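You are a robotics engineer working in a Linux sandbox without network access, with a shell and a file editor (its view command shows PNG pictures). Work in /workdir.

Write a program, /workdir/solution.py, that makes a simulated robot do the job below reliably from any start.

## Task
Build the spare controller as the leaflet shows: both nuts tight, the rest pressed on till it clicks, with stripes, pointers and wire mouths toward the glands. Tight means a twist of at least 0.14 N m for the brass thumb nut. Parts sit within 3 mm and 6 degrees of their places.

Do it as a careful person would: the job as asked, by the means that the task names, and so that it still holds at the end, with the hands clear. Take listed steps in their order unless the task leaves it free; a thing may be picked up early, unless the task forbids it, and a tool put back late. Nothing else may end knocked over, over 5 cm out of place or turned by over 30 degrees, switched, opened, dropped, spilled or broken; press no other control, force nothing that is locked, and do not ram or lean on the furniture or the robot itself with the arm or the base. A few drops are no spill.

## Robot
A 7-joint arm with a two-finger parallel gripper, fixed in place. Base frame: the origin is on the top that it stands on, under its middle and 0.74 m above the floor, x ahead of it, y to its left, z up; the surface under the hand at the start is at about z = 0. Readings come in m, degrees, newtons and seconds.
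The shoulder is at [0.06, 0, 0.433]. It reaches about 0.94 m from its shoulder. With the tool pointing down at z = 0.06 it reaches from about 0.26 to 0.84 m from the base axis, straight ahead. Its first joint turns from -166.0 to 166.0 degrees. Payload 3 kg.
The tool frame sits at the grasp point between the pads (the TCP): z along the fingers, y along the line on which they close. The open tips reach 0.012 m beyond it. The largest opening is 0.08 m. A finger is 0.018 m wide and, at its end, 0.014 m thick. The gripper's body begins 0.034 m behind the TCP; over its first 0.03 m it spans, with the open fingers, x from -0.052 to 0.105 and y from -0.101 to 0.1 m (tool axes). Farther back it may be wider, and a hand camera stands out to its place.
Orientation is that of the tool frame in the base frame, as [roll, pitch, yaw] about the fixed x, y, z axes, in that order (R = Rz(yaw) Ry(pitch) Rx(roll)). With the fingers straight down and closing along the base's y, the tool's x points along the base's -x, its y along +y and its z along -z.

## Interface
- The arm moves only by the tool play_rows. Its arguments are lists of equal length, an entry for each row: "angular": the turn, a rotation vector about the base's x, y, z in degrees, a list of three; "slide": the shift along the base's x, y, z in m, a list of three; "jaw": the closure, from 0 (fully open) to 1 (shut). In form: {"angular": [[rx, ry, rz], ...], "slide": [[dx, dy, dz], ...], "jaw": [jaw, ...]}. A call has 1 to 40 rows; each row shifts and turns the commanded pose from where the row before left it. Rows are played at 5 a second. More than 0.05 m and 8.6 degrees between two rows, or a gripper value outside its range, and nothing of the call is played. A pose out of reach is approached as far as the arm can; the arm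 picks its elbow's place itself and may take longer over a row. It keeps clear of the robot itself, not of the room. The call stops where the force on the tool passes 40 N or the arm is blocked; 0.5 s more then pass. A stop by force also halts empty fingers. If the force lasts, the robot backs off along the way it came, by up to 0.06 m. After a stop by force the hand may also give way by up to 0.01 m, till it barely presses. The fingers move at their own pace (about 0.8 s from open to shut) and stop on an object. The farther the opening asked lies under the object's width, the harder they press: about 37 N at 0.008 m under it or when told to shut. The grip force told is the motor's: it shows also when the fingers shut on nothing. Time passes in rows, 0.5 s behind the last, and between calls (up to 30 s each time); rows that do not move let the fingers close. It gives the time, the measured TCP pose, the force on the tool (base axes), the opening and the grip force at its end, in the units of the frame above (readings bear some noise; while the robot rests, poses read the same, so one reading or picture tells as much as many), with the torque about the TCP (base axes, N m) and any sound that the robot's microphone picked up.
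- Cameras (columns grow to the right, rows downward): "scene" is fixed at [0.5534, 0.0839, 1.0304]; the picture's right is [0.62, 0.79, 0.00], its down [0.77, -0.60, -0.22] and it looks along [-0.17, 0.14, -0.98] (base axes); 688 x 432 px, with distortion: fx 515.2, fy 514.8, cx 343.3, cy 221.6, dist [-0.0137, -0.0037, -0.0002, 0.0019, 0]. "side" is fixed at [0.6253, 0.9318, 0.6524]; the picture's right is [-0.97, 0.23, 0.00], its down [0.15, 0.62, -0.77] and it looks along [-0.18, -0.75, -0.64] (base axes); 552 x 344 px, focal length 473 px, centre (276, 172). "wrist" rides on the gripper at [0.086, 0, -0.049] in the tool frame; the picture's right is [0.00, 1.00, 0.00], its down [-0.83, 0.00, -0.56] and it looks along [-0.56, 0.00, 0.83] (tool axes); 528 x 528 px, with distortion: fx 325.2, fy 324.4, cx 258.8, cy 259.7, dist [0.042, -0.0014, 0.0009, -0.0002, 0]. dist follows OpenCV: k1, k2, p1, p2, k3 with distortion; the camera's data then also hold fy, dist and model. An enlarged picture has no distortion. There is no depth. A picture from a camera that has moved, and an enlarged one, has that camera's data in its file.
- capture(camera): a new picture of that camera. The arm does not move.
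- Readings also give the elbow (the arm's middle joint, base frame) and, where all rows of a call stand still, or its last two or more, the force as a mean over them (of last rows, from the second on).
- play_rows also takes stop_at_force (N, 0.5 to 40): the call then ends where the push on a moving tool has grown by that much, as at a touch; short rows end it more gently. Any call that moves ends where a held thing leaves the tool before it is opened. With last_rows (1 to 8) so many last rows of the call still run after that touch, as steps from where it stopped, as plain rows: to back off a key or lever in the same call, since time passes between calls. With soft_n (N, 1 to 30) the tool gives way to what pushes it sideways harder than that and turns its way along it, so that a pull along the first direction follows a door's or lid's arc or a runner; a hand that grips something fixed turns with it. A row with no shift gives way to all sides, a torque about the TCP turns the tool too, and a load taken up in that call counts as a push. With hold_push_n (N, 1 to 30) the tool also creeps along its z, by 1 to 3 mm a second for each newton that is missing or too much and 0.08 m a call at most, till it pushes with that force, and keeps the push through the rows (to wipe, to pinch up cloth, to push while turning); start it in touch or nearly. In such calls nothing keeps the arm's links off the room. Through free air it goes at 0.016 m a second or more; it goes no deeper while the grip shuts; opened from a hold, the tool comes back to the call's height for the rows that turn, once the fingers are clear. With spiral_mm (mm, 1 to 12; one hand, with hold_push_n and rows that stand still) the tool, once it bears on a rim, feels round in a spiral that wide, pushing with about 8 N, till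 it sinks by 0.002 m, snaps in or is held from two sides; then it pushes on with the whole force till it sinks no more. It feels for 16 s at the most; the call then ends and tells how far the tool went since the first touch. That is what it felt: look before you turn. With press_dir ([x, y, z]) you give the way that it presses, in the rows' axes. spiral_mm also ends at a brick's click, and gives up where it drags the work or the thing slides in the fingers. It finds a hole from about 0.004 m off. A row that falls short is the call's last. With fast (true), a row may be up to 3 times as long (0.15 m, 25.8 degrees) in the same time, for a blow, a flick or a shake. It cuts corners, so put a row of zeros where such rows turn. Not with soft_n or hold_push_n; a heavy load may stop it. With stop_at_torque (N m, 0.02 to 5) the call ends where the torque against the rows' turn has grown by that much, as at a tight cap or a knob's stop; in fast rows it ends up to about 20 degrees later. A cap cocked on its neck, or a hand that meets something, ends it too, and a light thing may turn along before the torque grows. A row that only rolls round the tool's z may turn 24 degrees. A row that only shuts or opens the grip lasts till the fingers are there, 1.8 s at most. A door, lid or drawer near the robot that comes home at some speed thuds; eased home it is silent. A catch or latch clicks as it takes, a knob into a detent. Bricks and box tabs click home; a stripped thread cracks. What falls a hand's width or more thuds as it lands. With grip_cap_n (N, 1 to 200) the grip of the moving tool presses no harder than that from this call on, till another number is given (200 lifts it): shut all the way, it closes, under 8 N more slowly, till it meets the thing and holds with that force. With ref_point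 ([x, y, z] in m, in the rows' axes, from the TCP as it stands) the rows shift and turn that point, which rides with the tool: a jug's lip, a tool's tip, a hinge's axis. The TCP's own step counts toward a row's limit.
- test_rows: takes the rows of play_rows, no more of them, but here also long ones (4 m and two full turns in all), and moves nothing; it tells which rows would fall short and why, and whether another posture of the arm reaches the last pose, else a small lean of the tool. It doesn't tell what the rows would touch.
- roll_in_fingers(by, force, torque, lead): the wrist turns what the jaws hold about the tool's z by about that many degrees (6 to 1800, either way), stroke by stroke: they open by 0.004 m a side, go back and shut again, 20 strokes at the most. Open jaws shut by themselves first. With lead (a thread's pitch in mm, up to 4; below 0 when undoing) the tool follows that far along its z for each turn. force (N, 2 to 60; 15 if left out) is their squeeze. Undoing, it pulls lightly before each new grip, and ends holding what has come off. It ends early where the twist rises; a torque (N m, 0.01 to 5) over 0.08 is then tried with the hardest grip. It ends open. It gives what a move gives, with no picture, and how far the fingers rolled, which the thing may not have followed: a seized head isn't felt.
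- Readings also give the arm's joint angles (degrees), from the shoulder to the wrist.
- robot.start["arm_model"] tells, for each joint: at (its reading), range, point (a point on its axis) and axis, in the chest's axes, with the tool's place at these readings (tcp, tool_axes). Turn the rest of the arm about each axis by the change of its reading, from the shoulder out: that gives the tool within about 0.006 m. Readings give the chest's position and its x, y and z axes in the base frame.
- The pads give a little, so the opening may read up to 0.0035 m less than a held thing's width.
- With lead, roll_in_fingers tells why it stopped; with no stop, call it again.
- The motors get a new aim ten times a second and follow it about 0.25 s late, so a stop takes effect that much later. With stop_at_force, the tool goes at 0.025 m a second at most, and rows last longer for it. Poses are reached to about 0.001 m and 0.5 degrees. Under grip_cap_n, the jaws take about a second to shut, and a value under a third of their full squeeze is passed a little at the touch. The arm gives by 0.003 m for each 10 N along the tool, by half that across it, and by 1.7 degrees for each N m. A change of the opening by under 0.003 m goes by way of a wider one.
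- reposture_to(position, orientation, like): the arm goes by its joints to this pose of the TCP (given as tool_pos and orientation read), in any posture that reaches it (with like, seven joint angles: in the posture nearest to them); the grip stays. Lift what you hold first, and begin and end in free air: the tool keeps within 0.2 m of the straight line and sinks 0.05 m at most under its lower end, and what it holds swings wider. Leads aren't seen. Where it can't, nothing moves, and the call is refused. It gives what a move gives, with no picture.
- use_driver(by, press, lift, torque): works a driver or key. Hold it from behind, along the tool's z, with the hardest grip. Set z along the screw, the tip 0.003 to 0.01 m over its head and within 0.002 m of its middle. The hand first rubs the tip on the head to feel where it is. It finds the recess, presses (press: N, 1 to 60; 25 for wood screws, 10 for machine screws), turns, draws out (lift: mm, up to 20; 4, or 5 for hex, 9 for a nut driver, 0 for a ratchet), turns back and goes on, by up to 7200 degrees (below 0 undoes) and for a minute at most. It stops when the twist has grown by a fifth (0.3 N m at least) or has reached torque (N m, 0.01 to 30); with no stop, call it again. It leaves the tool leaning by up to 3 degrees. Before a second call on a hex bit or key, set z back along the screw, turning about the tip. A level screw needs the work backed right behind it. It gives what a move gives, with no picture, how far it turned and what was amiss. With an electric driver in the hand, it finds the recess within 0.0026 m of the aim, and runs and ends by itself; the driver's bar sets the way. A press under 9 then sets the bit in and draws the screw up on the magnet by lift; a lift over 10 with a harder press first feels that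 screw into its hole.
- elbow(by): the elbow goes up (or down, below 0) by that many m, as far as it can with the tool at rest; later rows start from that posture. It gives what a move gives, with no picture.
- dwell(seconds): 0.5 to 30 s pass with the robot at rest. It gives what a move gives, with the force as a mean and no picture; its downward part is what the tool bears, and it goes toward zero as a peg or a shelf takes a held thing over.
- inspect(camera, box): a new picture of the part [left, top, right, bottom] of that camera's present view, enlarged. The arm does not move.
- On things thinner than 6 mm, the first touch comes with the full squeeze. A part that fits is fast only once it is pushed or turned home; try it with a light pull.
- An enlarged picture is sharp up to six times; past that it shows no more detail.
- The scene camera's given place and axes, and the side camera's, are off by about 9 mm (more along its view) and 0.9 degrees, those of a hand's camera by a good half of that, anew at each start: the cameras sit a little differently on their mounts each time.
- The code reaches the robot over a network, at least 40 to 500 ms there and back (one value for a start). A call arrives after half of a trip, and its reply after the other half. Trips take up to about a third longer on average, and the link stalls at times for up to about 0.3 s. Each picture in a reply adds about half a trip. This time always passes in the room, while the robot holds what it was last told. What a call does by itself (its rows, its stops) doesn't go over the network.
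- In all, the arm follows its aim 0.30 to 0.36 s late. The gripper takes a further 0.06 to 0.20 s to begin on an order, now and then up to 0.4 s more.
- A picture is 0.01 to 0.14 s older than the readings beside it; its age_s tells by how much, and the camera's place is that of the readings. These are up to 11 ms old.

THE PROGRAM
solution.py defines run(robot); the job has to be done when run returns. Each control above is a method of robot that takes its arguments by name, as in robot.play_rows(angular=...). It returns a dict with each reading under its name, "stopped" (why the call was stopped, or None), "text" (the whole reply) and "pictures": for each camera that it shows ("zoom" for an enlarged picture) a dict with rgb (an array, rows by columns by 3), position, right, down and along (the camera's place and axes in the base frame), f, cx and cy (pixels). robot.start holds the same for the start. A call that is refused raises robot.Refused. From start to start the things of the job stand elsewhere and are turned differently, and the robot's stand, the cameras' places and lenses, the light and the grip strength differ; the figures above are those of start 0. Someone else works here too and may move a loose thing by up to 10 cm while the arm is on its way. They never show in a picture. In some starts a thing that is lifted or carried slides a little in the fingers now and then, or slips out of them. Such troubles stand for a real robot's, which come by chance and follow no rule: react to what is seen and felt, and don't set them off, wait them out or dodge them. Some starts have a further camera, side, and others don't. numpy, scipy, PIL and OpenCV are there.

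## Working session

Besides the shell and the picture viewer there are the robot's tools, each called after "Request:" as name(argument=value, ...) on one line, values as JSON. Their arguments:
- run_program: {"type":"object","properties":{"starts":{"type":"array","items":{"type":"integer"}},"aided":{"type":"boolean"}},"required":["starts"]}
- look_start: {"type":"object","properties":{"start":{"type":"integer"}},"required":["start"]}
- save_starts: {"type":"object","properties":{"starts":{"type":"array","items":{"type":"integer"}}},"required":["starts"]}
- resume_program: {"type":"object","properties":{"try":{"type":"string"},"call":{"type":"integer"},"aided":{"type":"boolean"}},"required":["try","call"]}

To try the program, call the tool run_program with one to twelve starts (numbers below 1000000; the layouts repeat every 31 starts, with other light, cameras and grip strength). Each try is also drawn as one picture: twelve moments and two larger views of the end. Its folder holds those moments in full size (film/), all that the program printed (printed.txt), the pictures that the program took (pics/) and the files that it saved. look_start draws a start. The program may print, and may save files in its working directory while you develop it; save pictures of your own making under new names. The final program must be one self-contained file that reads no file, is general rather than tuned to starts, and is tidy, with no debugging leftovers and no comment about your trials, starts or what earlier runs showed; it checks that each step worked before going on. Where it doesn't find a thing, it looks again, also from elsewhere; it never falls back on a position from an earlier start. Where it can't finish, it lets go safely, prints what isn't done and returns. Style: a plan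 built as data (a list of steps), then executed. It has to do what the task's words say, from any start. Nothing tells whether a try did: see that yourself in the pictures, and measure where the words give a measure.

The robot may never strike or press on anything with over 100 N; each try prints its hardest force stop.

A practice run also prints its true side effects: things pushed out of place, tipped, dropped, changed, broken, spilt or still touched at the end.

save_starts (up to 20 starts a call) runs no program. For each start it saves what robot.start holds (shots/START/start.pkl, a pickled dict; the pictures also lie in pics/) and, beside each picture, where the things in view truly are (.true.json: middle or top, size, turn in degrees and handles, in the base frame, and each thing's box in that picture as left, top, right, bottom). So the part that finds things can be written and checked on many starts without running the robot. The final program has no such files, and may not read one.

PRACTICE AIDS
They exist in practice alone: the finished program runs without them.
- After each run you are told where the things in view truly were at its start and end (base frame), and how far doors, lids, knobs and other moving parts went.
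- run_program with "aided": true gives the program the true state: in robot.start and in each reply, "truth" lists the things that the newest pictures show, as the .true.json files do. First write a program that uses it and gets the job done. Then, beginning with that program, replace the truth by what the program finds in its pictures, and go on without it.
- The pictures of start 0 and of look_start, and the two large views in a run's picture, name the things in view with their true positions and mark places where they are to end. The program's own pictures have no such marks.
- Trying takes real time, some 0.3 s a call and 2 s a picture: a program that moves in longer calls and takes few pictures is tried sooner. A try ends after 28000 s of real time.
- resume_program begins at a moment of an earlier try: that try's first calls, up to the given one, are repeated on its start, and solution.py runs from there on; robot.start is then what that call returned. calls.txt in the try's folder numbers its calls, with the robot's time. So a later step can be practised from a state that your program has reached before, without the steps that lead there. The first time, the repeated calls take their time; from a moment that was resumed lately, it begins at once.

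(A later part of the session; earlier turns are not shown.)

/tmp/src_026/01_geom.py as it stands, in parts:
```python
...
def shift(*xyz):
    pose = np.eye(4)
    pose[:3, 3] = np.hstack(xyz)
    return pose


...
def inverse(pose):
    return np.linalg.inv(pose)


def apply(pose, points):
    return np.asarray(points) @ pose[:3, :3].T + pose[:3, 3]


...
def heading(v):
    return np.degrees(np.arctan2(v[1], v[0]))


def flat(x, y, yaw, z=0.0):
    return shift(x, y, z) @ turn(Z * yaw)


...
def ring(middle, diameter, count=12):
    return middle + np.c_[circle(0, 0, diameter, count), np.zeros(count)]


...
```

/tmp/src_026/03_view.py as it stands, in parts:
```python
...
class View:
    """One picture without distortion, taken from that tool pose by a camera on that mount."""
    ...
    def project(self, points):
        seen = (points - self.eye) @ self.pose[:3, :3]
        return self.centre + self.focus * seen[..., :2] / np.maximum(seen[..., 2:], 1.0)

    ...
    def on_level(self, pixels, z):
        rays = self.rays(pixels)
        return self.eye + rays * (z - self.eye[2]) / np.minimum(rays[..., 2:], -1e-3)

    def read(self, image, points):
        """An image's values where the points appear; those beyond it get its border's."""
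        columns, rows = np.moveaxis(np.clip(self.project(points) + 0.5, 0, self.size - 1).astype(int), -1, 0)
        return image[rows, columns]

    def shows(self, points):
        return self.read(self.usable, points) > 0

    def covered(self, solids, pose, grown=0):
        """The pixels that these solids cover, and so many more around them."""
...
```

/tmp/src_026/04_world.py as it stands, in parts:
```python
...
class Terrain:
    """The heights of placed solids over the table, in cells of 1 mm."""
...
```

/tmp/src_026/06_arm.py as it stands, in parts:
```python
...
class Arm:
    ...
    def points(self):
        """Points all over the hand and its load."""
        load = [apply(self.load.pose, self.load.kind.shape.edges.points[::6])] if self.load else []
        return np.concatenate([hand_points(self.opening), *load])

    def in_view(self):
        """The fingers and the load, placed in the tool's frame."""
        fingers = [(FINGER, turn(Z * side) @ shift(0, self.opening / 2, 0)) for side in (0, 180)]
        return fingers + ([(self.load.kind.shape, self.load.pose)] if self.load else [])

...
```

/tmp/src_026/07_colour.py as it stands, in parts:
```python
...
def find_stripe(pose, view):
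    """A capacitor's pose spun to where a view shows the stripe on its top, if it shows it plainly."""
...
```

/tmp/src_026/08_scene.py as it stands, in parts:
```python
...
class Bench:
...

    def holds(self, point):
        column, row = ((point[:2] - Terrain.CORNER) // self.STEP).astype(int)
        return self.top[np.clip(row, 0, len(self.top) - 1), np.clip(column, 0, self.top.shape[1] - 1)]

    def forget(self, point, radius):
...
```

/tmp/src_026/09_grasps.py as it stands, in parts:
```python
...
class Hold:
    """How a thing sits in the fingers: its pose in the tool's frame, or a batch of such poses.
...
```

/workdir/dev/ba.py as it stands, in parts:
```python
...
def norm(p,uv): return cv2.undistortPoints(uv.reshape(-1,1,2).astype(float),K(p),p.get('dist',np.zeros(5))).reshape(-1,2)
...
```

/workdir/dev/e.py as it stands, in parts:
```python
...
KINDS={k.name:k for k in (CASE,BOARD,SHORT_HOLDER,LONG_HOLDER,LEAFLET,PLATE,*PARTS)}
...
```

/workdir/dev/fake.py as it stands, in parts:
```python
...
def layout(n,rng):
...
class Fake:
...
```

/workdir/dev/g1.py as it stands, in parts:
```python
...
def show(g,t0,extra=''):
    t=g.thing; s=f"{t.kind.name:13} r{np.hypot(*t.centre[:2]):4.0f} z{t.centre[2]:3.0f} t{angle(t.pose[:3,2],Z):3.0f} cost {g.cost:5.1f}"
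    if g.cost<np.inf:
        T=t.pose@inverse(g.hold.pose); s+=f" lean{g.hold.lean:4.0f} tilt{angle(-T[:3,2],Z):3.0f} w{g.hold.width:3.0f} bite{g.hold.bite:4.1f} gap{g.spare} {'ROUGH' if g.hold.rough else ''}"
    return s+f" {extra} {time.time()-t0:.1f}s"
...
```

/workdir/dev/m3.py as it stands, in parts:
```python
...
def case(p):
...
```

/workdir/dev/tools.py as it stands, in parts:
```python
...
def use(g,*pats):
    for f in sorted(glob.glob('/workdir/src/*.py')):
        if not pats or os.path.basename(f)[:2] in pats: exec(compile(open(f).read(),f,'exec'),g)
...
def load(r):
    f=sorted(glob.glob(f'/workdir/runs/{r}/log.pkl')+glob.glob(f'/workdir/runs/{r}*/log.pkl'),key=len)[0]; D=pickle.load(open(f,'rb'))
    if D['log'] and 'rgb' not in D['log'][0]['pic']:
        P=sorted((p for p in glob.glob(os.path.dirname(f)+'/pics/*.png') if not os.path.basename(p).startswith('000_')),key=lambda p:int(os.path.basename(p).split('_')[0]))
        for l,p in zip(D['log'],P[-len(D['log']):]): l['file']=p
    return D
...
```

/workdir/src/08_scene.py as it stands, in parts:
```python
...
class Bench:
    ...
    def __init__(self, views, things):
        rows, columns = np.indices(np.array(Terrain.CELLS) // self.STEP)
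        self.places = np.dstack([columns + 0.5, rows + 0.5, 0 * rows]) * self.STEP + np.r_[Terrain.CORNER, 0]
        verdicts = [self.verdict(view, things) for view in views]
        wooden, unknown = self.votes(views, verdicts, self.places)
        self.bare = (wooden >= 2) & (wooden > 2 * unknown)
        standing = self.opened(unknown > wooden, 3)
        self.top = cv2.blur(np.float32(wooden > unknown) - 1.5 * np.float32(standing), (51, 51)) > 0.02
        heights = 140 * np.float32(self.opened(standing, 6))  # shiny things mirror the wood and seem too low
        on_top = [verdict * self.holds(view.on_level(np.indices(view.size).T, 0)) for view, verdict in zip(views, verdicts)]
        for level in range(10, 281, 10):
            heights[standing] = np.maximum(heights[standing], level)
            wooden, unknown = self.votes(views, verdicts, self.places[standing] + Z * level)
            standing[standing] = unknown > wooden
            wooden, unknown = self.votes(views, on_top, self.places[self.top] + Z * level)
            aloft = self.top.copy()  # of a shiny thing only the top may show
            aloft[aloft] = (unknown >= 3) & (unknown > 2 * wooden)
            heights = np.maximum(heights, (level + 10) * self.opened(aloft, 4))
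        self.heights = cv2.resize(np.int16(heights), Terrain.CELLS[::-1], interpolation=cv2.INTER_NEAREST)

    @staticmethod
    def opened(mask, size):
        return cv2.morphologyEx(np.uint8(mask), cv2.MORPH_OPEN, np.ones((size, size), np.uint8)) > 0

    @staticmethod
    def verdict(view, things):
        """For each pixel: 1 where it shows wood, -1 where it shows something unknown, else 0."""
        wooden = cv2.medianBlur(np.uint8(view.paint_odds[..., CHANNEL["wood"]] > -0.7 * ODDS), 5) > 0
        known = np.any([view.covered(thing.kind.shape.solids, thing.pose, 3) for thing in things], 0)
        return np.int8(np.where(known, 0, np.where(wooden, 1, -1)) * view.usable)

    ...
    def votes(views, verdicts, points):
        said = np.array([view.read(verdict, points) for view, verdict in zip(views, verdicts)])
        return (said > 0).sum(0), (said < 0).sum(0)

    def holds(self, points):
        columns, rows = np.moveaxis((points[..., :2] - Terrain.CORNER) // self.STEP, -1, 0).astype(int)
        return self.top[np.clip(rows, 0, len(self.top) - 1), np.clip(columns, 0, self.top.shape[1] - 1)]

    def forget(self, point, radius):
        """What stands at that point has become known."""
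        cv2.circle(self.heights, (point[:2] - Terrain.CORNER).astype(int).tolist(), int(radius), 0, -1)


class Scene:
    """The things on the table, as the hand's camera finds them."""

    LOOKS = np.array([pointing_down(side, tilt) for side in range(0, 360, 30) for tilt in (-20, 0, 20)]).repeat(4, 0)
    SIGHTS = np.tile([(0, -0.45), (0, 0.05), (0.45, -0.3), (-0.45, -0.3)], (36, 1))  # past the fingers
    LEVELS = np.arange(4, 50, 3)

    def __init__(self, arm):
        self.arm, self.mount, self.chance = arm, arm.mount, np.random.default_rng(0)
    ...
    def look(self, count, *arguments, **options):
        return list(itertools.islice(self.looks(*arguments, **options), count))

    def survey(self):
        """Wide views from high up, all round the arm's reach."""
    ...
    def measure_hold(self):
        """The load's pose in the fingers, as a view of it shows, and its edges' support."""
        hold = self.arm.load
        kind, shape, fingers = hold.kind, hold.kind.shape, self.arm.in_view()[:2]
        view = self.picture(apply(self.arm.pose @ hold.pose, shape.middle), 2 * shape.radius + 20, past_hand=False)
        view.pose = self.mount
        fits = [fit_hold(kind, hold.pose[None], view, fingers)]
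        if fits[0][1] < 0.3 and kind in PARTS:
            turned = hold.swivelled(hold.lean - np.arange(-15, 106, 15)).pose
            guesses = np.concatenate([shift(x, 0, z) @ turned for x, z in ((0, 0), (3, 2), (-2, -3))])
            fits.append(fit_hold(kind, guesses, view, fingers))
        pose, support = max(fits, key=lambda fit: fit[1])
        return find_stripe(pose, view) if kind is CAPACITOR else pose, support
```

View /tmp/p.png

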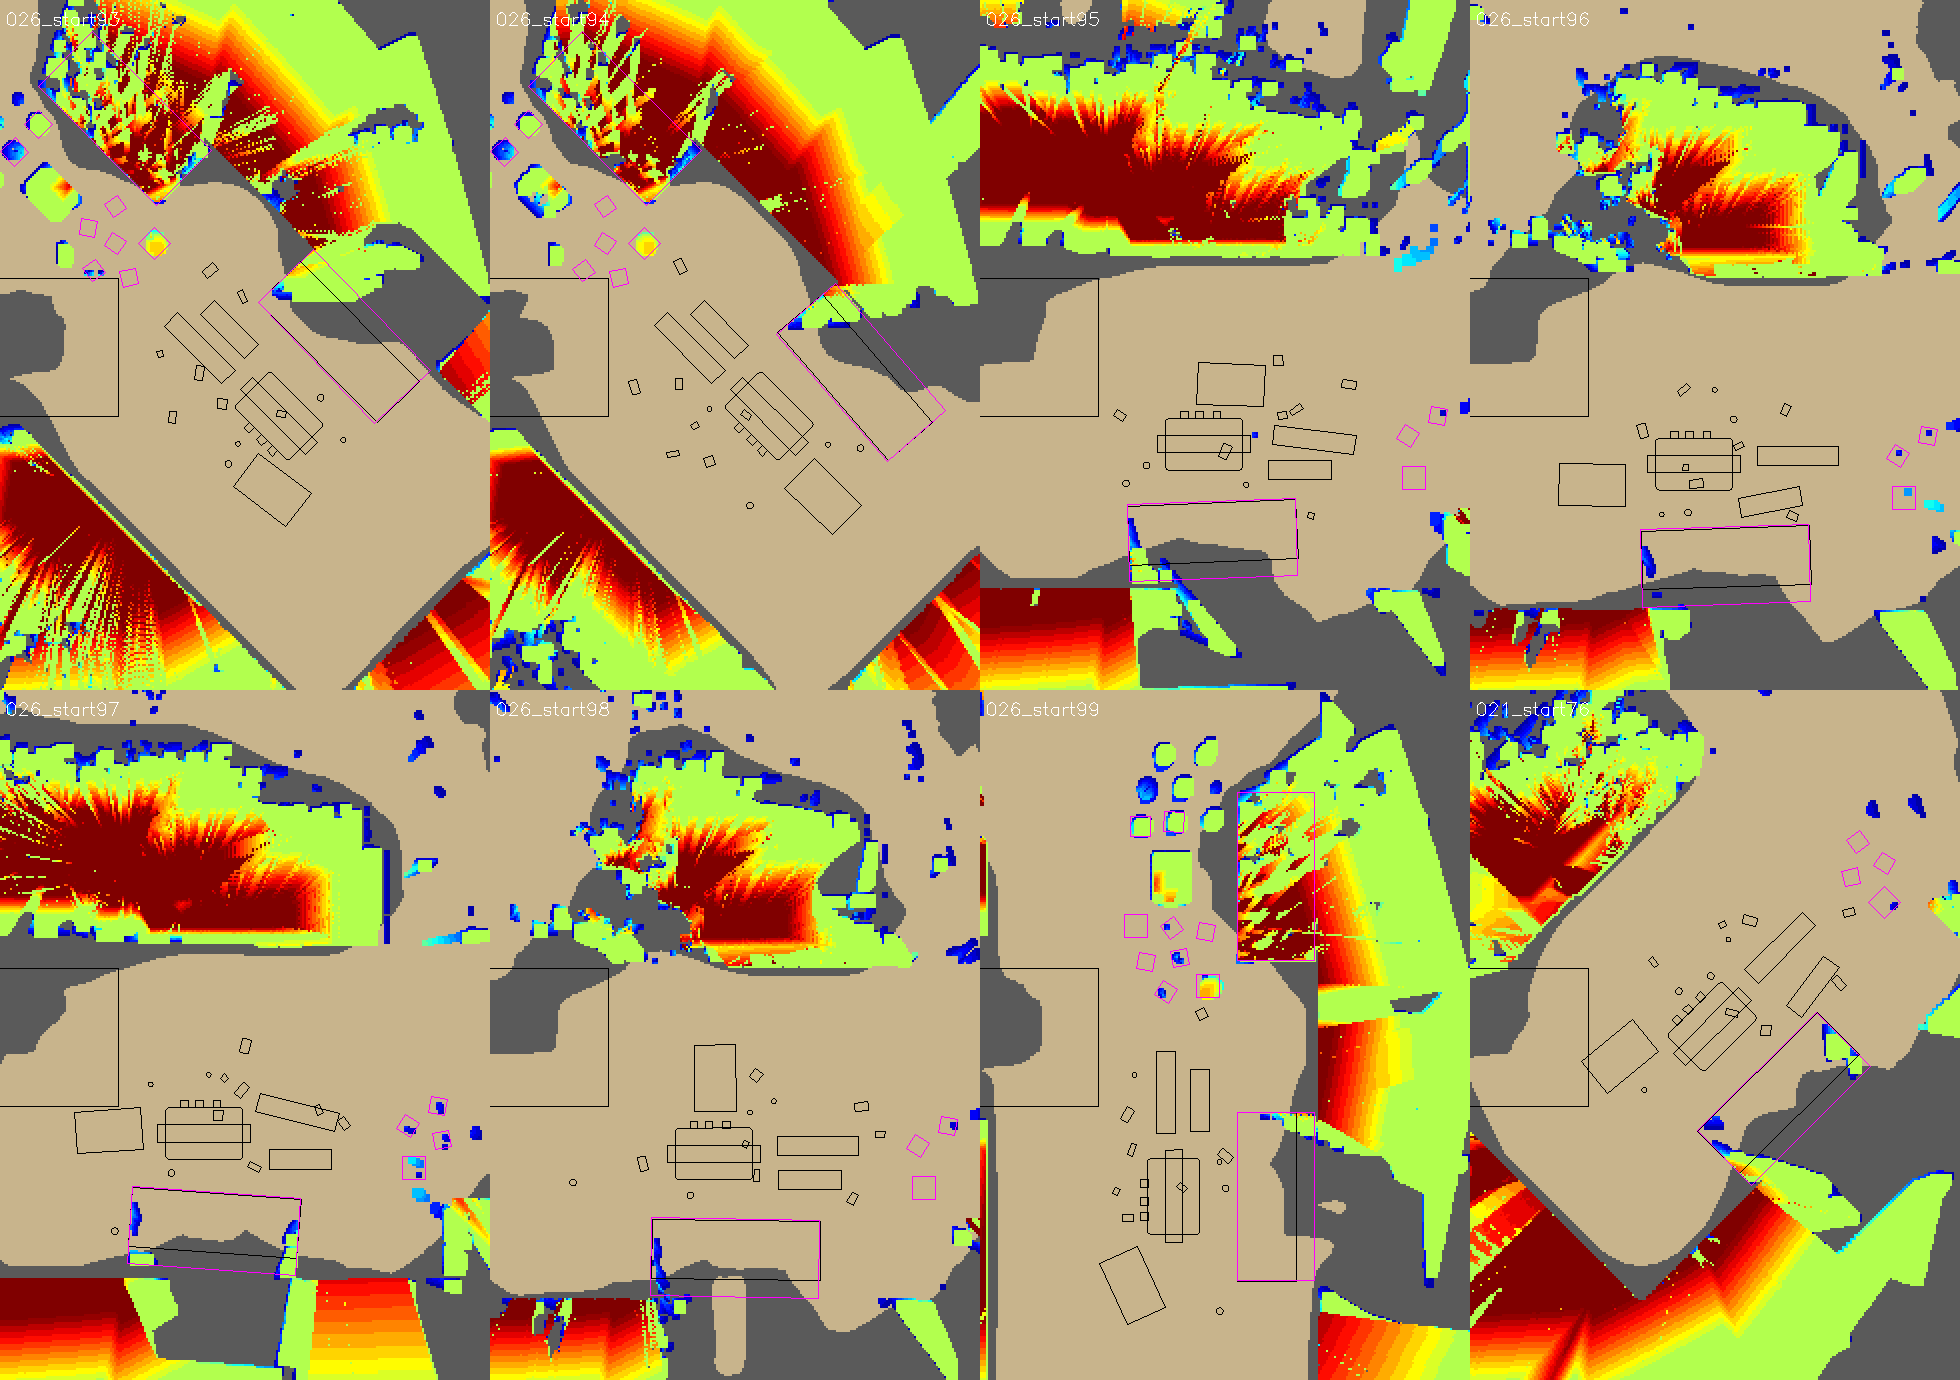

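```bash
cd /workdir; cat dev/fake.py; ls shots/0 shots/0/pics; python3 - <<'E'
import json,glob,numpy as np
for n in range(31):
    T={}
    for f in glob.glob(f'/workdir/shots/{n}/pics/*.true.json'):
        d=json.load(open(f)); 
        for t in (d if isinstance(d,list) else d.get('things',d)):
            if 'centre' in t: T[t['name'],tuple(t['centre'])]=t
    c=[t for t in T.values() if 'case' in t['name'] and 'pump' not in t['name']]
    if not c: print(n,'no case'); continue
    c=c[0]; a=np.radians(c['yaw']); R=np.array([[np.cos(a),-np.sin(a)],[np.sin(a),np.cos(a)]]); C=np.array(c['centre'][:2])*1000
    P=[(t['name'][:8],((np.array(t['centre'][:2])*1000-C)@R).round()) for t in T.values() if any(k in t['name'] for k in ('capac','relay','fuse','way','knob','thumb'))]
    P.sort(key=lambda p:np.linalg.norm(p[1]-(525,78)))
    print(n,C.round(),c['yaw'],(C+R@(525,78)).round(),len(P),[(p[0],int(np.linalg.norm(p[1]-(525,78)))) for p in P[:2]], min(p[1][0] for p in P))
E
```

```text
# flow test without physics: fake.py LAYOUT...
from e import *
import e as E
import json,resource,traceback
D0=load('024_start0'); V=int(os.environ.get('V',0))
def layout(n,rng):
    T={}
    for f in sorted(glob.glob(f'/workdir/shots/{n}/pics/*.true.json')):
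        J=json.load(open(f))
        for t in J if isinstance(J,list) else J['things']:
            if 'centre' in t: T[t['name'],tuple(t['centre'])]=t
    T=list(T.values()); things=[Thing(PLATE,np.eye(4))]; others=[]
    for t in T:
        k=[KINDS[a] for a,b in NAMES.items() if b in t['name']]; c=np.array(t['centre'])*1000
        if t['name']=='leaflet':
            L=flat(*c[:2],t['yaw'])@shift(0,-95,0); things+=[Thing(LEAFLET,L),Thing(CASE,L@shift(-30,-160,0))]
        elif k:
            k=k[0]; R=turn(Z*t['yaw'])@turn(X*t['tilt']*rng.choice([-1,1]))
            if k is CAPACITOR: R=R@turn(Z*rng.uniform(0,360)) if t['tilt']>45 else R
            things.append(Thing(k,shift(c)@R@shift(-k.shape.middle)))
        else: others.append(t)
    return things,others
class Fake:
    class Refused(Exception): pass
    def __init__(s):
        s.start=dict(D0['start']); s.start['pictures']={'wrist':pickle.load(open('/workdir/shots/0/start.pkl','rb'))['pictures']['wrist']}
        s.K=Kinematics(s.start); s.pose=pose_of(s.start); s.j=np.array(s.start['joint angles']); s.w=80; s.t=0; s.target=None; s.rolls=0; s.hits=set(); s.n=0
    def reply(s,stop=None,text=''):
        s.n+=1; return {'tool_pos':s.pose[:3,3]/1000,'orientation':Rotation.from_matrix(s.pose[:3,:3]).as_euler('xyz',degrees=True),'joint angles':s.j,'gripper_width':s.w/1000,'contact_force':[0,0,0],'stopped':stop,'text':text}
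    def play_rows(s,angular,slide,jaw,stop_at_force=0,**k):
        assert len(jaw)<=40; s.t+=.7; P=[]; A=JOB.arm
        s.w=80*(1-jaw[0]) if jaw[0]<1 else (A.load.width-1 if A.load else s.target-1 if s.target else 0)
        if stop_at_force>=24:
            for d in slide: s.t+=.2
            s.pose=shift(0,0,np.sum(slide,0)[2]*1000+11)@s.pose; return s.reply('force','heard: snap')
        if stop_at_force==2.5: s.pose=shift(0,0,np.sum(slide,0)[2]*1000+6)@s.pose; return s.reply('force')
        for a,d in zip(angular,slide):
            assert np.linalg.norm(d)<=.05 and np.linalg.norm(a)<=8.6,(a,d)
            s.pose=nudged(s.pose,np.r_[np.array(d)*1000,a]); s.t+=.2; P.append(s.pose)
        stop=None
        for i,p in enumerate(P):
            if i and np.allclose(p,P[i-1]): continue
            j,ok=s.K.follow([p],[s.j],6)
            if not ok[0]: j,ok=s.K.follow([p],j,25)
            s.j=j[0]
            if not ok[0]:
                q=s.K.forward(j)[0][0]
                if gap(p,q)[0]>5 or gap(p,q)[1]>3: s.pose=q; stop='out of reach'; P=P[:i+1]; print('   short',gap(p,q),s.j.round()); break
        pts=carried(np.array(P),hand_points(s.w)).reshape(-1,3); lp=carried(np.array(P)@A.load.pose,A.load.kind.shape.corners).reshape(-1,3) if A.load else pts[:0]
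        fn=[f.name for f in traceback.extract_stack()]
        for t in JOB.scene.things:
            for what,q in (('hand',pts),('load',lp)):
                if what=='load' and set(fn)&{'enter','press_in','swivel','bring'} and 'go' not in fn: continue
                d=t.distance(q,1).min(initial=1)
                if d<-.8 and (what,t.kind.name,fn[-4]) not in s.hits and not(s.target and what=='hand' and d>-1.2): s.hits.add((what,t.kind.name,fn[-4])); print('   HIT',what,t.kind.name,round(d,1),'/'.join(fn[-6:-1]))
        if pts[:,2].min()<-.3: print('   HIT table',pts[:,2].min(),fn[-5:-1])
        return s.reply(stop)
    def reposture_to(s,position,orientation,like): s.j=np.array(like); s.t+=3; return s.reply()
    def roll_in_fingers(s,**k): s.rolls+=1; s.t+=52; return s.reply('torque asked for' if s.rolls%3==0 else None)
def main(n):
    global JOB
    rng=np.random.default_rng(n); things,others=layout(n,rng); R=Fake(); JOB=J=Job(R); S=J.scene; t0=time.time()
    def stock():
        S.things=things; S.case=S.of(CASE)[0]; B=S.bench=Bench.__new__(Bench); rows,columns=np.indices(np.array(Terrain.CELLS)//5); B.places=np.dstack([columns+.5,rows+.5,0*rows])*5+np.r_[Terrain.CORNER,0]
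        B.heights=Terrain([([block(0,0,*np.array(o['size'][:2])*1000+10,0,o['foot_top_z'][1]*1000+10,'any')],flat(*np.array(o['centre'][:2])*1000,o['yaw'])) for o in others]).heights//10
        B.top=(B.places[...,0]>100)&(B.places[...,0]<900)&(abs(B.places[...,1])<700); B.bare=B.top&(B.heights[::5,::5]==0)
        for t in S.of(*PARTS):
            c=apply(inverse(S.case.pose),t.centre); low=apply(t.pose,t.kind.shape.corners)[:,2].min()
            if low>4 or (abs(c[:2])<(125,95)).all(): t.pose=S.case.pose@shift(np.r_[np.clip(c[:2],-30,30)*(1,.3)+(0,0),0]-c*(1,1,0)+Z*(8-low))@inverse(S.case.pose)@t.pose
        for k in S.lacking(): print('   lacking',k.name); S.add(k,S.case.pose@flat(rng.uniform(-150,150),-170,0,-k.shape.low[2]))
    S.take_stock=stock; S.picture=lambda *a,**k: None; S.confirm=lambda t: None
    S.measure_hold=lambda: (J.arm.load.pose,.5); S.search_round=lambda p: None; S.search_table=lambda: None
    def restudy(t):
        S.look(3,t.centre,250,130)
        if t.kind in PARTS:
            up=t.pose[2,:3]; rests=[Z,-Z,unit(up*(1,1,0))] if t.kind.is_round else [*np.eye(3),*-np.eye(3)]; rest=max(rests,key=lambda r:r@up)
            t.pose=jiggled(t.pose[None],t.kind.centre,np.r_[0,0,0,unit(np.cross(t.pose[:3,:3]@rest,Z))*angle(rest,up)][None])[0]
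            low=apply(t.pose,t.kind.shape.corners)[:,2].min()
            if low<5: t.pose=shift(0,0,-low)@t.pose
    S.restudy=restudy
    def lose(t,why=''): raise Trouble(t.kind.name+why,t.centre)
    S.lose=lose
    E.fit_seated=lambda k,seat,v,o:(seat,True)
    f=J.close_on
    def close_on(t,h,sp):
        R.target=h.width
        try: return f(t,h,sp)
        finally: R.target=None
    J.close_on=close_on; p=J.pick; nm=J.planner.next_move; line=[]
    def pick(g):
        T=g.thing.pose@inverse(g.hold.pose); line.append(f"| {g.thing.kind.name[:5]} r{np.hypot(*g.thing.centre[:2]):.0f} c{g.cost:.0f} t{angle(-T[:3,2],Z):.0f} l{g.hold.lean:.0f}"+(' ROUGH' if g.hold.rough else '')); p(g)
    def move(*a):
        r=nm(*a); w={'seat':'','swivel':'sw','holder':'HOLDER','table':'TABLE'}[r[0]]
        if w and w!=line[-1]: line.append(w)
        return r
    J.pick=pick; J.planner.next_move=move; Job.ATTEMPTS=2
    print('== layout',n)
    if os.environ.get('TIP'):
        s0=S.take_stock
        def stock2():
            s0()
            for t in S.of(*PARTS):
                t.pose=shift(t.centre)@turn(Z*rng.uniform(0,360))@CUBE_TURNS[rng.integers(24)]@shift(-t.kind.centre) if t.centre[2]<20 and np.linalg.norm(t.centre-S.case.centre)>130 else t.pose
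                if t.kind in HOLDERS and t.pose[2,2]>.9: t.pose=t.pose@turn(X*90)
                if np.linalg.norm(t.centre-S.case.centre)>130: t.pose=shift(0,0,-apply(t.pose,t.kind.shape.corners)[:,2].min())@t.pose
        S.take_stock=stock2
    left=list(itertools.dropwhile(J.perform,PLAN)); J.withdraw()
    print('  ',' '.join(line)); print('  ','LEFT '+left[0].title if left else 'done',f'sim {R.t:.0f} calls {R.n} cpu {time.time()-t0:.0f}',resource.getrusage(0).ru_maxrss//1000,'MB',flush=True)
for n in sys.argv[1:]:
    try: main(int(n))
    except Exception: print(traceback.format_exc()[-700:])
shots/0:
pics
start.pkl

shots/0/pics:
000_scene.json
000_scene.png
000_scene.true.json
000_side.json
000_side.png
000_side.true.json
000_wrist.json
000_wrist.png
000_wrist.true.json
0 no case
1 no case
2 no case
3 no case
4 no case
5 no case
6 no case
7 no case
8 no case
9 no case
10 no case
11 no case
12 no case
13 no case
14 no case
15 no case
16 no case
17 no case
18 no case
19 no case
20 no case
21 no case
22 no case
23 no case
24 no case
25 no case
26 no case
27 no case
28 no case
29 no case
30 no case
```

```bash
cd /workdir/dev; cat > b4.py <<'E'
import sys; args=sys.argv[1:]; sys.argv=sys.argv[:1]
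from fake import *
import fake
for n in range(31):
    rng=np.random.default_rng(n); things,others=layout(n,rng); case=[t for t in things if t.kind is CASE][0]; c=apply(case.pose,(525,85,0))
    P=sorted((round(np.linalg.norm((t.centre-c)[:2])),t.kind.name) for t in things if t.kind in PARTS)
    xs=[apply(inverse(case.pose),t.centre) for t in things if t.kind in PARTS]
    print(n,case.pose[:2,3].round(),round(heading(case.pose[:3,0])),c[:2].round(),round(np.hypot(*c[:2])),len(P),P[:2],np.min(xs,0)[:2].round(),np.max(xs,0)[:2].round())
E
python3 b4.py
```

```text
0 [548. 215.] -134 [ 245. -222.] 331 11 [(150, 'capacitor'), (254, '4-way plug')] [-155. -198.] [381. 140.]Traceback (most recent call last):
  File "/workdir/dev/b4.py", line 5, in <module>
    rng=np.random.default_rng(n); things,others=layout(n,rng); case=[t for t in things if t.kind is CASE][0]; c=apply(case.pose,(525,85,0))
                                                                    ~~~~~~~~~~~~~~~~~~~~~~~~~~~~~~~~~~~~~^^^
IndexError: list index out of range
```

```bash
cd /workdir/dev; ls ../runs | tr '\n' ' '; cat > b4.py <<'E'
from e import *
import glob
seen={}
for f in sorted(glob.glob('/workdir/runs/0[12]*/log.pkl')):
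    r=f.split('/')[-2]; n=int(r.split('start')[1])%31
    try: D=pickle.load(open(f,'rb')); case=[t[1] for t in D['things'] if t[0]=='case'][0]
    except Exception as e: continue
    c=apply(case,(525,85,0)); P=[(t[0],apply(t[1],KINDS[t[0]].centre)) for t in D['things'] if KINDS[t[0]] in PARTS]
    if len(P)<8: continue
    xs=[apply(inverse(case),p) for _,p in P]
    seen[n]=(r,case[:2,3].round(),round(heading(case[:3,0])),c[:2].round(),round(np.hypot(*c[:2])),len(P),sorted((round(np.linalg.norm((p-c)[:2])),k) for k,p in P)[:2],np.min(xs,0)[:2].round(),np.max(xs,0)[:2].round())
for n in sorted(seen): print(n,*seen[n])
E
python3 b4.py
```

```text
003_start11 004_start50 005_start0 006_start0 007_start0 008_start0 009_start0 010_start0 011_start0 012_start0 013_start0 014_start0 015_start0 016_start0 017_start31 017_start32 017_start33 017_start34 018_start62 018_start63 019_start64 019_start65 019_start66 019_start67 019_start68 019_start69 019_start70 019_start71 019_start72 019_start73 020_start74 020_start75 021_start75 021_start76 021_start77 021_start78 021_start79 021_start80 021_start81 021_start82 021_start83 021_start84 021_start85 021_start86 022_start0 023_start0 024_start0 024_start32 024_start33 024_start34 025_start0 025_start33 026_start93 026_start94 026_start95 026_start96 026_start97 026_start98 026_start99 027_start94 028_start94 029_start94 zz 0 026_start93 [548. 215.] -135 [ 236. -216.] 320 11 [(155, 'capacitor'), (258, '4-way plug')] [-156. -189.] [378. 147.]
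1 026_start94 [548. 215.] -135 [ 237. -217.] 321 11 [(106, 'capacitor'), (360, 'capacitor')] [-218. -237.] [422. 108.]
2 026_start95 [411. 286.] 0 [936. 370.] 1006 10 [(275, '2-way plug'), (285, 'capacitor')] [-209. -209.] [362. 179.]
3 026_start96 [411. 335.] 0 [936. 420.] 1026 11 [(282, 'relay'), (368, 'fuse')] [-129. -186.] [247. 130.]
4 026_start97 [361. 284.] 0 [886. 370.] 960 11 [(209, 'fuse'), (280, '3-way plug')] [-223. -219.] [348. 244.]
5 026_start98 [410. 335.] 0 [935. 419.] 1025 11 [(172, '3-way plug'), (179, 'fuse')] [-352. -196.] [416. 113.]
6 026_start99 [334. 441.] -90 [419. -84.] 428 11 [(71, 'relay'), (287, 'thumb nut')] [-287. -143.] [456. 130.]
12 020_start74 [360. 335.] 0 [885. 420.] 979 11 [(173, '3-way plug'), (419, 'thumb nut')] [-235. -229.] [439. 105.]
13 021_start75 [549. 146.] -135 [ 237. -286.] 371 11 [(258, 'knob'), (280, '4-way plug')] [ -64. -215.] [289. 133.]
14 021_start76 [456.  17.] -45 [ 887. -293.] 935 11 [(93, 'fuse'), (232, 'capacitor')] [-232. -218.] [444. 146.]
15 021_start77 [548.  74.] -135 [ 236. -357.] 428 11 [(261, '3-way plug'), (292, 'relay')] [-258. -205.] [278. 170.]
19 021_start81 [ 285. -360.] -90 [ 371. -885.] 960 11 [(121, 'relay'), (242, '4-way plug')] [-200. -248.] [411. 174.]
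24 021_start86 [549. 145.] -135 [ 238. -286.] 372 11 [(168, '4-way plug'), (326, '2-way plug')] [-133. -197.] [363. 125.]
```

```bash
cd /workdir/dev; cat > b5.py <<'E'
import sys; args=sys.argv[1:]; sys.argv=sys.argv[:1]
from fake import *
import fake
lens=pickle.load(open('/workdir/shots/0/start.pkl','rb'))['pictures']['wrist']
for targets,cnt in (([(x,-60,0) for x in (-300,-60,180,420)],2),([(x,-20,0) for x in (-320,-110,100,310,520)],2),([(x,-20,0) for x in (-300,-40,220,480)],3)):
  print(targets,cnt)
  for C in ((548,215,-135),(411,286,0),(411,335,0),(361,284,0),(334,441,-90),(456,17,-45),(285,-360,-90),(548,74,-135)):
    R=Fake(); fake.JOB=J=Job(R); S=J.scene; case=flat(*C); S.case=S.add(CASE,case); S.add(LEAFLET,case@shift(30,160,0))
    def pic(target=None,field=None,past_hand=True):
        v=View(lens,J.arm.pose,S.mount)
        for shape,pose in J.arm.in_view(): v.usable[v.covered(shape.solids,v.tool@pose,v.focus/25)]=0
        return v
    S.picture=pic; S.wood=0
    E.judge_paints=lambda *a:None
    V=S.survey(); t=R.t
    T=sorted(apply(case,targets),key=lambda target:np.linalg.norm(target-J.arm.pose[:3,3]))
    V+=[v for t_ in T for v in S.look(cnt,t_,450,slant=20)]
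    top=apply(case,(525,85,130)); out=[]
    for v in V:
        if v.shows(ring(top,25)).all():
            e=apply(inverse(case),v.on_level(v.project(top),0)); out.append(e[:2].round().tolist())
    print('  ',C,len(V),round(R.t-t),out)
E
export OMP_NUM_THREADS=1; python3 b5.py
```

```text
[(-300, -60, 0), (-60, -60, 0), (180, -60, 0), (420, -60, 0)] 2
   (548, 215, -135) 16 23 [[593.0, 75.0], [532.0, 56.0], [537.0, 127.0], [602.0, 164.0]]
   (411, 286, 0) 16 25 [[560.0, 110.0]]
   (411, 335, 0) 16 27 [[872.0, 151.0]]
   (361, 284, 0) 16 24 [[768.0, 112.0], [570.0, 91.0]]
   (334, 441, -90) 16 21 [[517.0, 97.0], [533.0, 155.0]]
   (456, 17, -45) 16 33 [[515.0, 133.0]]
   (285, -360, -90) 16 26 [[560.0, 110.0]]
   (548, 74, -135) 16 22 [[569.0, 93.0], [505.0, 102.0], [537.0, 127.0], [602.0, 164.0]]
[(-320, -20, 0), (-110, -20, 0), (100, -20, 0), (310, -20, 0), (520, -20, 0)] 2
   (548, 215, -135) 18 26 [[593.0, 75.0], [532.0, 56.0], [495.0, 110.0], [565.0, 128.0], [578.0, 128.0]]
   (411, 286, 0) 18 29 [[537.0, 93.0], [518.0, 165.0]]
   (411, 335, 0) 18 33 [[518.0, 165.0], [587.0, 357.0]]
   (361, 284, 0) 18 34 [[569.0, 102.0], [518.0, 165.0], [537.0, 93.0]]
   (334, 441, -90) 18 28 [[517.0, 97.0], [437.0, 140.0], [522.0, 44.0], [716.0, 129.0]]
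   (456, 17, -45) 18 40 [[563.0, 116.0], [527.0, 92.0], [546.0, 223.0]]
   (285, -360, -90) 18 36 [[537.0, 165.0], [587.0, 357.0]]
   (548, 74, -135) 18 29 [[569.0, 93.0], [505.0, 102.0], [509.0, 96.0], [467.0, 202.0]]
[(-300, -20, 0), (-40, -20, 0), (220, -20, 0), (480, -20, 0)] 3
   (548, 215, -135) 20 37 [[593.0, 75.0], [532.0, 56.0], [507.0, 128.0], [581.0, 128.0], [510.0, -4.0], [721.0, 76.0]]
   (411, 286, 0) 20 39 [[840.0, 210.0], [734.0, 173.0], [628.0, 215.0], [554.0, 165.0], [614.0, 357.0], [636.0, 139.0]]
   (411, 335, 0) 20 41 [[554.0, 165.0], [614.0, 357.0], [636.0, 139.0]]
   (361, 284, 0) 20 39 [[636.0, 129.0], [596.0, 210.0], [535.0, 93.0]]
   (334, 441, -90) 20 32 [[517.0, 97.0], [517.0, 155.0], [570.0, 102.0], [636.0, 139.0], [662.0, 93.0], [758.0, 139.0]]
   (456, 17, -45) 20 40 [[742.0, 153.0], [623.0, 153.0], [525.0, 210.0], [526.0, 96.0]]
   (285, -360, -90) 20 37 [[758.0, 139.0], [636.0, 129.0], [701.0, 4.0], [580.0, 120.0]]
   (548, 74, -135) 20 34 [[569.0, 93.0], [505.0, 102.0], [512.0, 110.0], [559.0, 186.0], [613.0, 74.0], [671.0, 96.0]]
```

```bash
cd /workdir; cp /tmp/src_026/08_scene.py src/08_scene.py; python3 - <<'E'
def edit(p,*pairs):
    p='/workdir/src/'+p; s=open(p).read()
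    for a,b in zip(pairs[::2],pairs[1::2]):
        assert s.count(a)==1,(p,a,s.count(a)); s=s.replace(a,b)
    open(p,'w').write(s)
import inspect
open('/workdir/dev/ed.py','w').write('''def edit(p,*pairs):
    import glob
    p=glob.glob('/workdir/src/'+p+'*')[0]; s=open(p).read()
    for a,b in zip(pairs[::2],pairs[1::2]):
        assert s.count(a)==1,(p,a,s.count(a)); s=s.replace(a,b)
    open(p,'w').write(s)
def between(p,a,b):
    import glob
    s=open(glob.glob('/workdir/src/'+p+'*')[0]).read(); i=s.index(a); return s[i:s.index(b,i)]
''')
edit('08_scene.py','''    def holds(self, point):
        column, row = ((point[:2] - Terrain.CORNER) // self.STEP).astype(int)
        return self.top[np.clip(row, 0, len(self.top) - 1), np.clip(column, 0, self.top.shape[1] - 1)]
''','''    def holds(self, points):
        columns, rows = np.moveaxis((points[..., :2] - Terrain.CORNER) // self.STEP, -1, 0).astype(int)
        return self.top[np.clip(rows, 0, len(self.top) - 1), np.clip(columns, 0, self.top.shape[1] - 1)]

    def raise_to(self, heights):
        np.maximum(self.heights, cv2.resize(np.int16(heights), Terrain.CELLS[::-1], interpolation=cv2.INTER_NEAREST), out=self.heights)

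    def add_tops(self, views, things, place):
        """Add what seems to float over the table round a place: of a shiny thing only the top may show."""
        verdicts = [self.verdict(view, things) * self.holds(view.on_level(np.indices(view.size).T, 0)) for view in views]
        near = np.linalg.norm(self.places - place, axis=2) < 220
        for level in range(40, 161, 10):
            wooden, unknown = self.votes(views, verdicts, self.places[near] + Z * level)
            floating = near.copy()
            floating[near] = (unknown >= 2) & (unknown > 2 * wooden)
            self.raise_to(level * self.opened(floating, 4))
''','''        self.heights = cv2.resize(np.int16(heights), Terrain.CELLS[::-1], interpolation=cv2.INTER_NEAREST)
''','''        self.heights = np.zeros(Terrain.CELLS, np.int16)
        self.raise_to(heights)
''','''    @staticmethod
    def claim(''','''    def scout(self, place):
        """Look at what stands round a place that the surveys may have shown poorly."""
        self.bench.add_tops(self.look(4, place + 50 * Z, 380, slant=17, spin=2), self.things, place)

    @staticmethod
    def claim(''',
'''        return find_stripe(pose, view) if kind is CAPACITOR else pose, support''',
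'''        return find_stripe(pose, view) if kind is CAPACITOR and Hold(kind, pose).lean > 40 else pose, support''')
E
grep -n "find_stripe" -r src; dev/st 026_start96 "both cap" | cut -c1-220 | head -60
```

```text
src/07_colour.py:312:def find_stripe(pose, view):
src/08_scene.py:357:        return find_stripe(pose, view) if kind is CAPACITOR and Hold(kind, pose).lean > 40 else pose, support
>> STEP both capacitors 1126
>> grasp capacitor [282. 252. 10.] 4.9 lean 90 w 22 bite 7.3 spare 6.0 
>> grasp capacitor [112. 558. 10.] 2.3 lean 90 w 22 bite 7.3 spare 6.0 
277 1136 pick 1 {g200} [110.2 557.5 78.8] t5 F[0.4, 0.2, -0.2] w33.5 
>> confirm capacitor [ 0.5 -1.1 0. 0. 0. 0.2] 0.51 1.6 err [ 0.9 0.3 -0.6] yaw 0 tilt 90/90
280 1144 pick 17 {s4} [109.6 557.8 16. ] t5 F[-0.9, -0.1, -1.0] w33.5 
281 1145 pick 1 {g200} [109.7 557.8 16. ] t5 F[-0.5, -0.4, 0.3] w20.5 
>> move swivel
285 1156 go reposture_to [482.9 247.3 85.8] t25 F[-0.5, 0.1, -0.3] w20.5 
>> hold capacitor moved [-0.6 0.9 -0.5 -1.6 -0.4 0.1] 0.51 lean 90 err [-0.9 -0.7 0.6] yaw -0 tilt 65/65
>> move swivel
287 1162 swivel/come_down 17 {s5} [482.5 247.3 25.2] t25 F[-0.4, 0.0, 0.6] w20.5 
288 1164 swivel 1 {g4} [482.5 247.4 25. ] t25 F[0.4, -0.1, -1.4] w21.4 
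289 1170 swivel 24 {s10} [481.9 263.6 47.1] t0 F[-1.0, 0.0, 0.1] w21.4 
290 1172 swivel 1 {g200} [481.8 263.6 47. ] t0 F[-0.9, -0.4, -0.6] w20.6 
291 1174 swivel 5 [482. 263. 106.7] t0 F[-0.3, 0.1, -0.7] w20.6 
>> hold capacitor moved [ 7.2 0.1 2. -0.3 -8.9 2.3] 0.47 lean 9 err [-0.9 -1.1 -0.2] yaw 2 tilt 9/9
>> move seat
>> hold capacitor moved [ 0. -0. -0. -0. 0.1 0.5] 0.42 lean 9 err [0.5 0.8 0.2] yaw 0 tilt 0/0
>> move seat
295 1187 enter/come_down 14 {s5} [378.6 363.5 57.7] t9 F[0.3, 0.8, -0.6] w20.6 
297 1191 press_in/enter 13 {s4} [379.8 363.5 53. ] t9 F[0.9, -0.1, -0.5] w20.6 stopped in row 8: F
298 1200 press_in/enter 3 {SPIRAL 10 4} [379.1 362.9 47.4] t10 F[1.4, 1.4, 0.6] w20.6 went: [-0.0009, -0.0006, -0.0053] | heard: snap | SANK
>> enter capacitor True [-0.6 0. 0.5 1.7 -0.6 0.1]
299 1202 press_in 13 {s24} [379.3 363.1 47.2] t10 F[0.2, 0.9, 1.1] w20.6 stopped in row 11: F
>> seated capacitor 2 True [-0.2 0.3 -0.2 -0. 0. 0. ] 0.49 0.95 err [ 0.9 1.2 -1.1] yaw -0 tilt 0/0 click
>> grasp capacitor [282. 252. 10.] 8.7 lean 90 w 22 bite 7.3 spare 6.0 
309 1228 pick/go reposture_to [282.7 255.2 75.9] t5 F[0.4, -1.5, -0.2] w26.7 
310 1230 pick 1 {g200} [282.7 255.2 75.9] t5 F[0.5, 0.0, 0.4] w33.8 
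>> confirm capacitor [ 0.9 -0. 0. -0. 0. 0. ] 0.47 1.15 err [ 1.6 0.8 -0.8] yaw 0 tilt 90/90
314 1238 pick 16 {s4} [284.2 255.2 16. ] t5 F[0.0, -0.4, 0.3] w33.8 
315 1240 pick 1 {g200} [284.1 255.1 16. ] t5 F[0.3, -0.2, -0.1] w20.3 
>> move swivel
319 1250 go reposture_to [529. 335.4 97.6] t40 F[0.9, 0.0, -0.6] w20.3 
>> hold capacitor moved [-0.9 0.8 -1. 3.2 -0.4 0.2] 0.5 lean 90 err [ 0.3 -0.4 -0. ] yaw -2 tilt 50/50
>> move swivel
>> hold capacitor moved [-0.1 0.1 0. 3.9 -0. -0. ] 0.51 lean 90 err [-0.9 -0.5 0.5] yaw 1 tilt 50/50
>> move swivel
323 1262 swivel/come_down 17 {s5} [337.2 246.3 36.2] t40 F[1.1, 0.3, 0.3] w20.3 
324 1264 swivel 1 {g4} [337.2 246.4 36.1] t40 F[0.5, -0.3, 0.4] w21.0 
325 1271 swivel 28 {s10} [336.9 268.3 53.7] t0 F[-0.4, 0.5, -0.2] w21.1 
326 1273 swivel 1 {g200} [336.9 268.2 53.6] t0 F[-0.1, 0.4, 0.3] w20.7 
327 1275 swivel 5 [337.4 267.9 110.5] t0 F[-0.8, 0.7, -0.2] w20.7 
>> hold capacitor moved [ 5.8 0. 0.5 -1.5 -3.5 49.4] 0.33 lean 4 err [-0.5 -1.7 1.7] yaw -47 tilt 3/1
>> move holder
331 1283 restudy/go reposture_to [634.2 378.7 207.3] t20 F[0.3, -0.5, -0.4] w20.7 
>> flat short holder 0.45 err [0.2 0.6 0. ] yaw -0 tilt 0/0
>> move holder
>> hold capacitor moved [ -0.9 -0. 1.3 1.9 2.1 -46.4] 0.41 lean 1 err [-1.1 -0.6 -0.3] yaw -1 tilt 2/3
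>> move holder
>> hold capacitor moved [-0.1 -0. 0.1 0. 0.1 -0.4] 0.44 lean 1 err [-0.7 -0.5 0. ] yaw -1 tilt 0/0
>> move holder
341 1307 enter/come_down 14 {s5} [551.1 446.4 51.7] t2 F[0.2, -0.4, 0.2] w20.7 
342 1309 enter 13 {s4} [551.2 447.2 47.9] t2 F[-0.7, 0.5, -0.6] w20.7 stopped in row 9: F
343 1327 enter 3 {SPIRAL 10 4} [551.8 446.9 41.4] t1 F[0.8, -2.8, 9.2] w20.7 went: [0.0002, -0.0003, 0.0]
>> enter capacitor True [ 1. 0.4 -0.1 -0.1 -0. -0.9]
344 1329 let_go/relax 4 [550.5 448. 41.6] t2 F[0.2, -0.3, 0.7] w20.7 
>> study black [547. 443. 31.] capacitor [549. 443. 31.] t0 err [ 0.9 0.6 -0.7] yaw -0 tilt 0/0 like 1.36 sup 0.45
>> grasp capacitor [549. 443. 31.] 0.2 lean 0 w 22 bite 7.5 spare 6.0 
357 1361 pick 1 {g200} [544.6 447.3 102.9] t0 F[0.0, 0.0, 0.7] w33.7 
```

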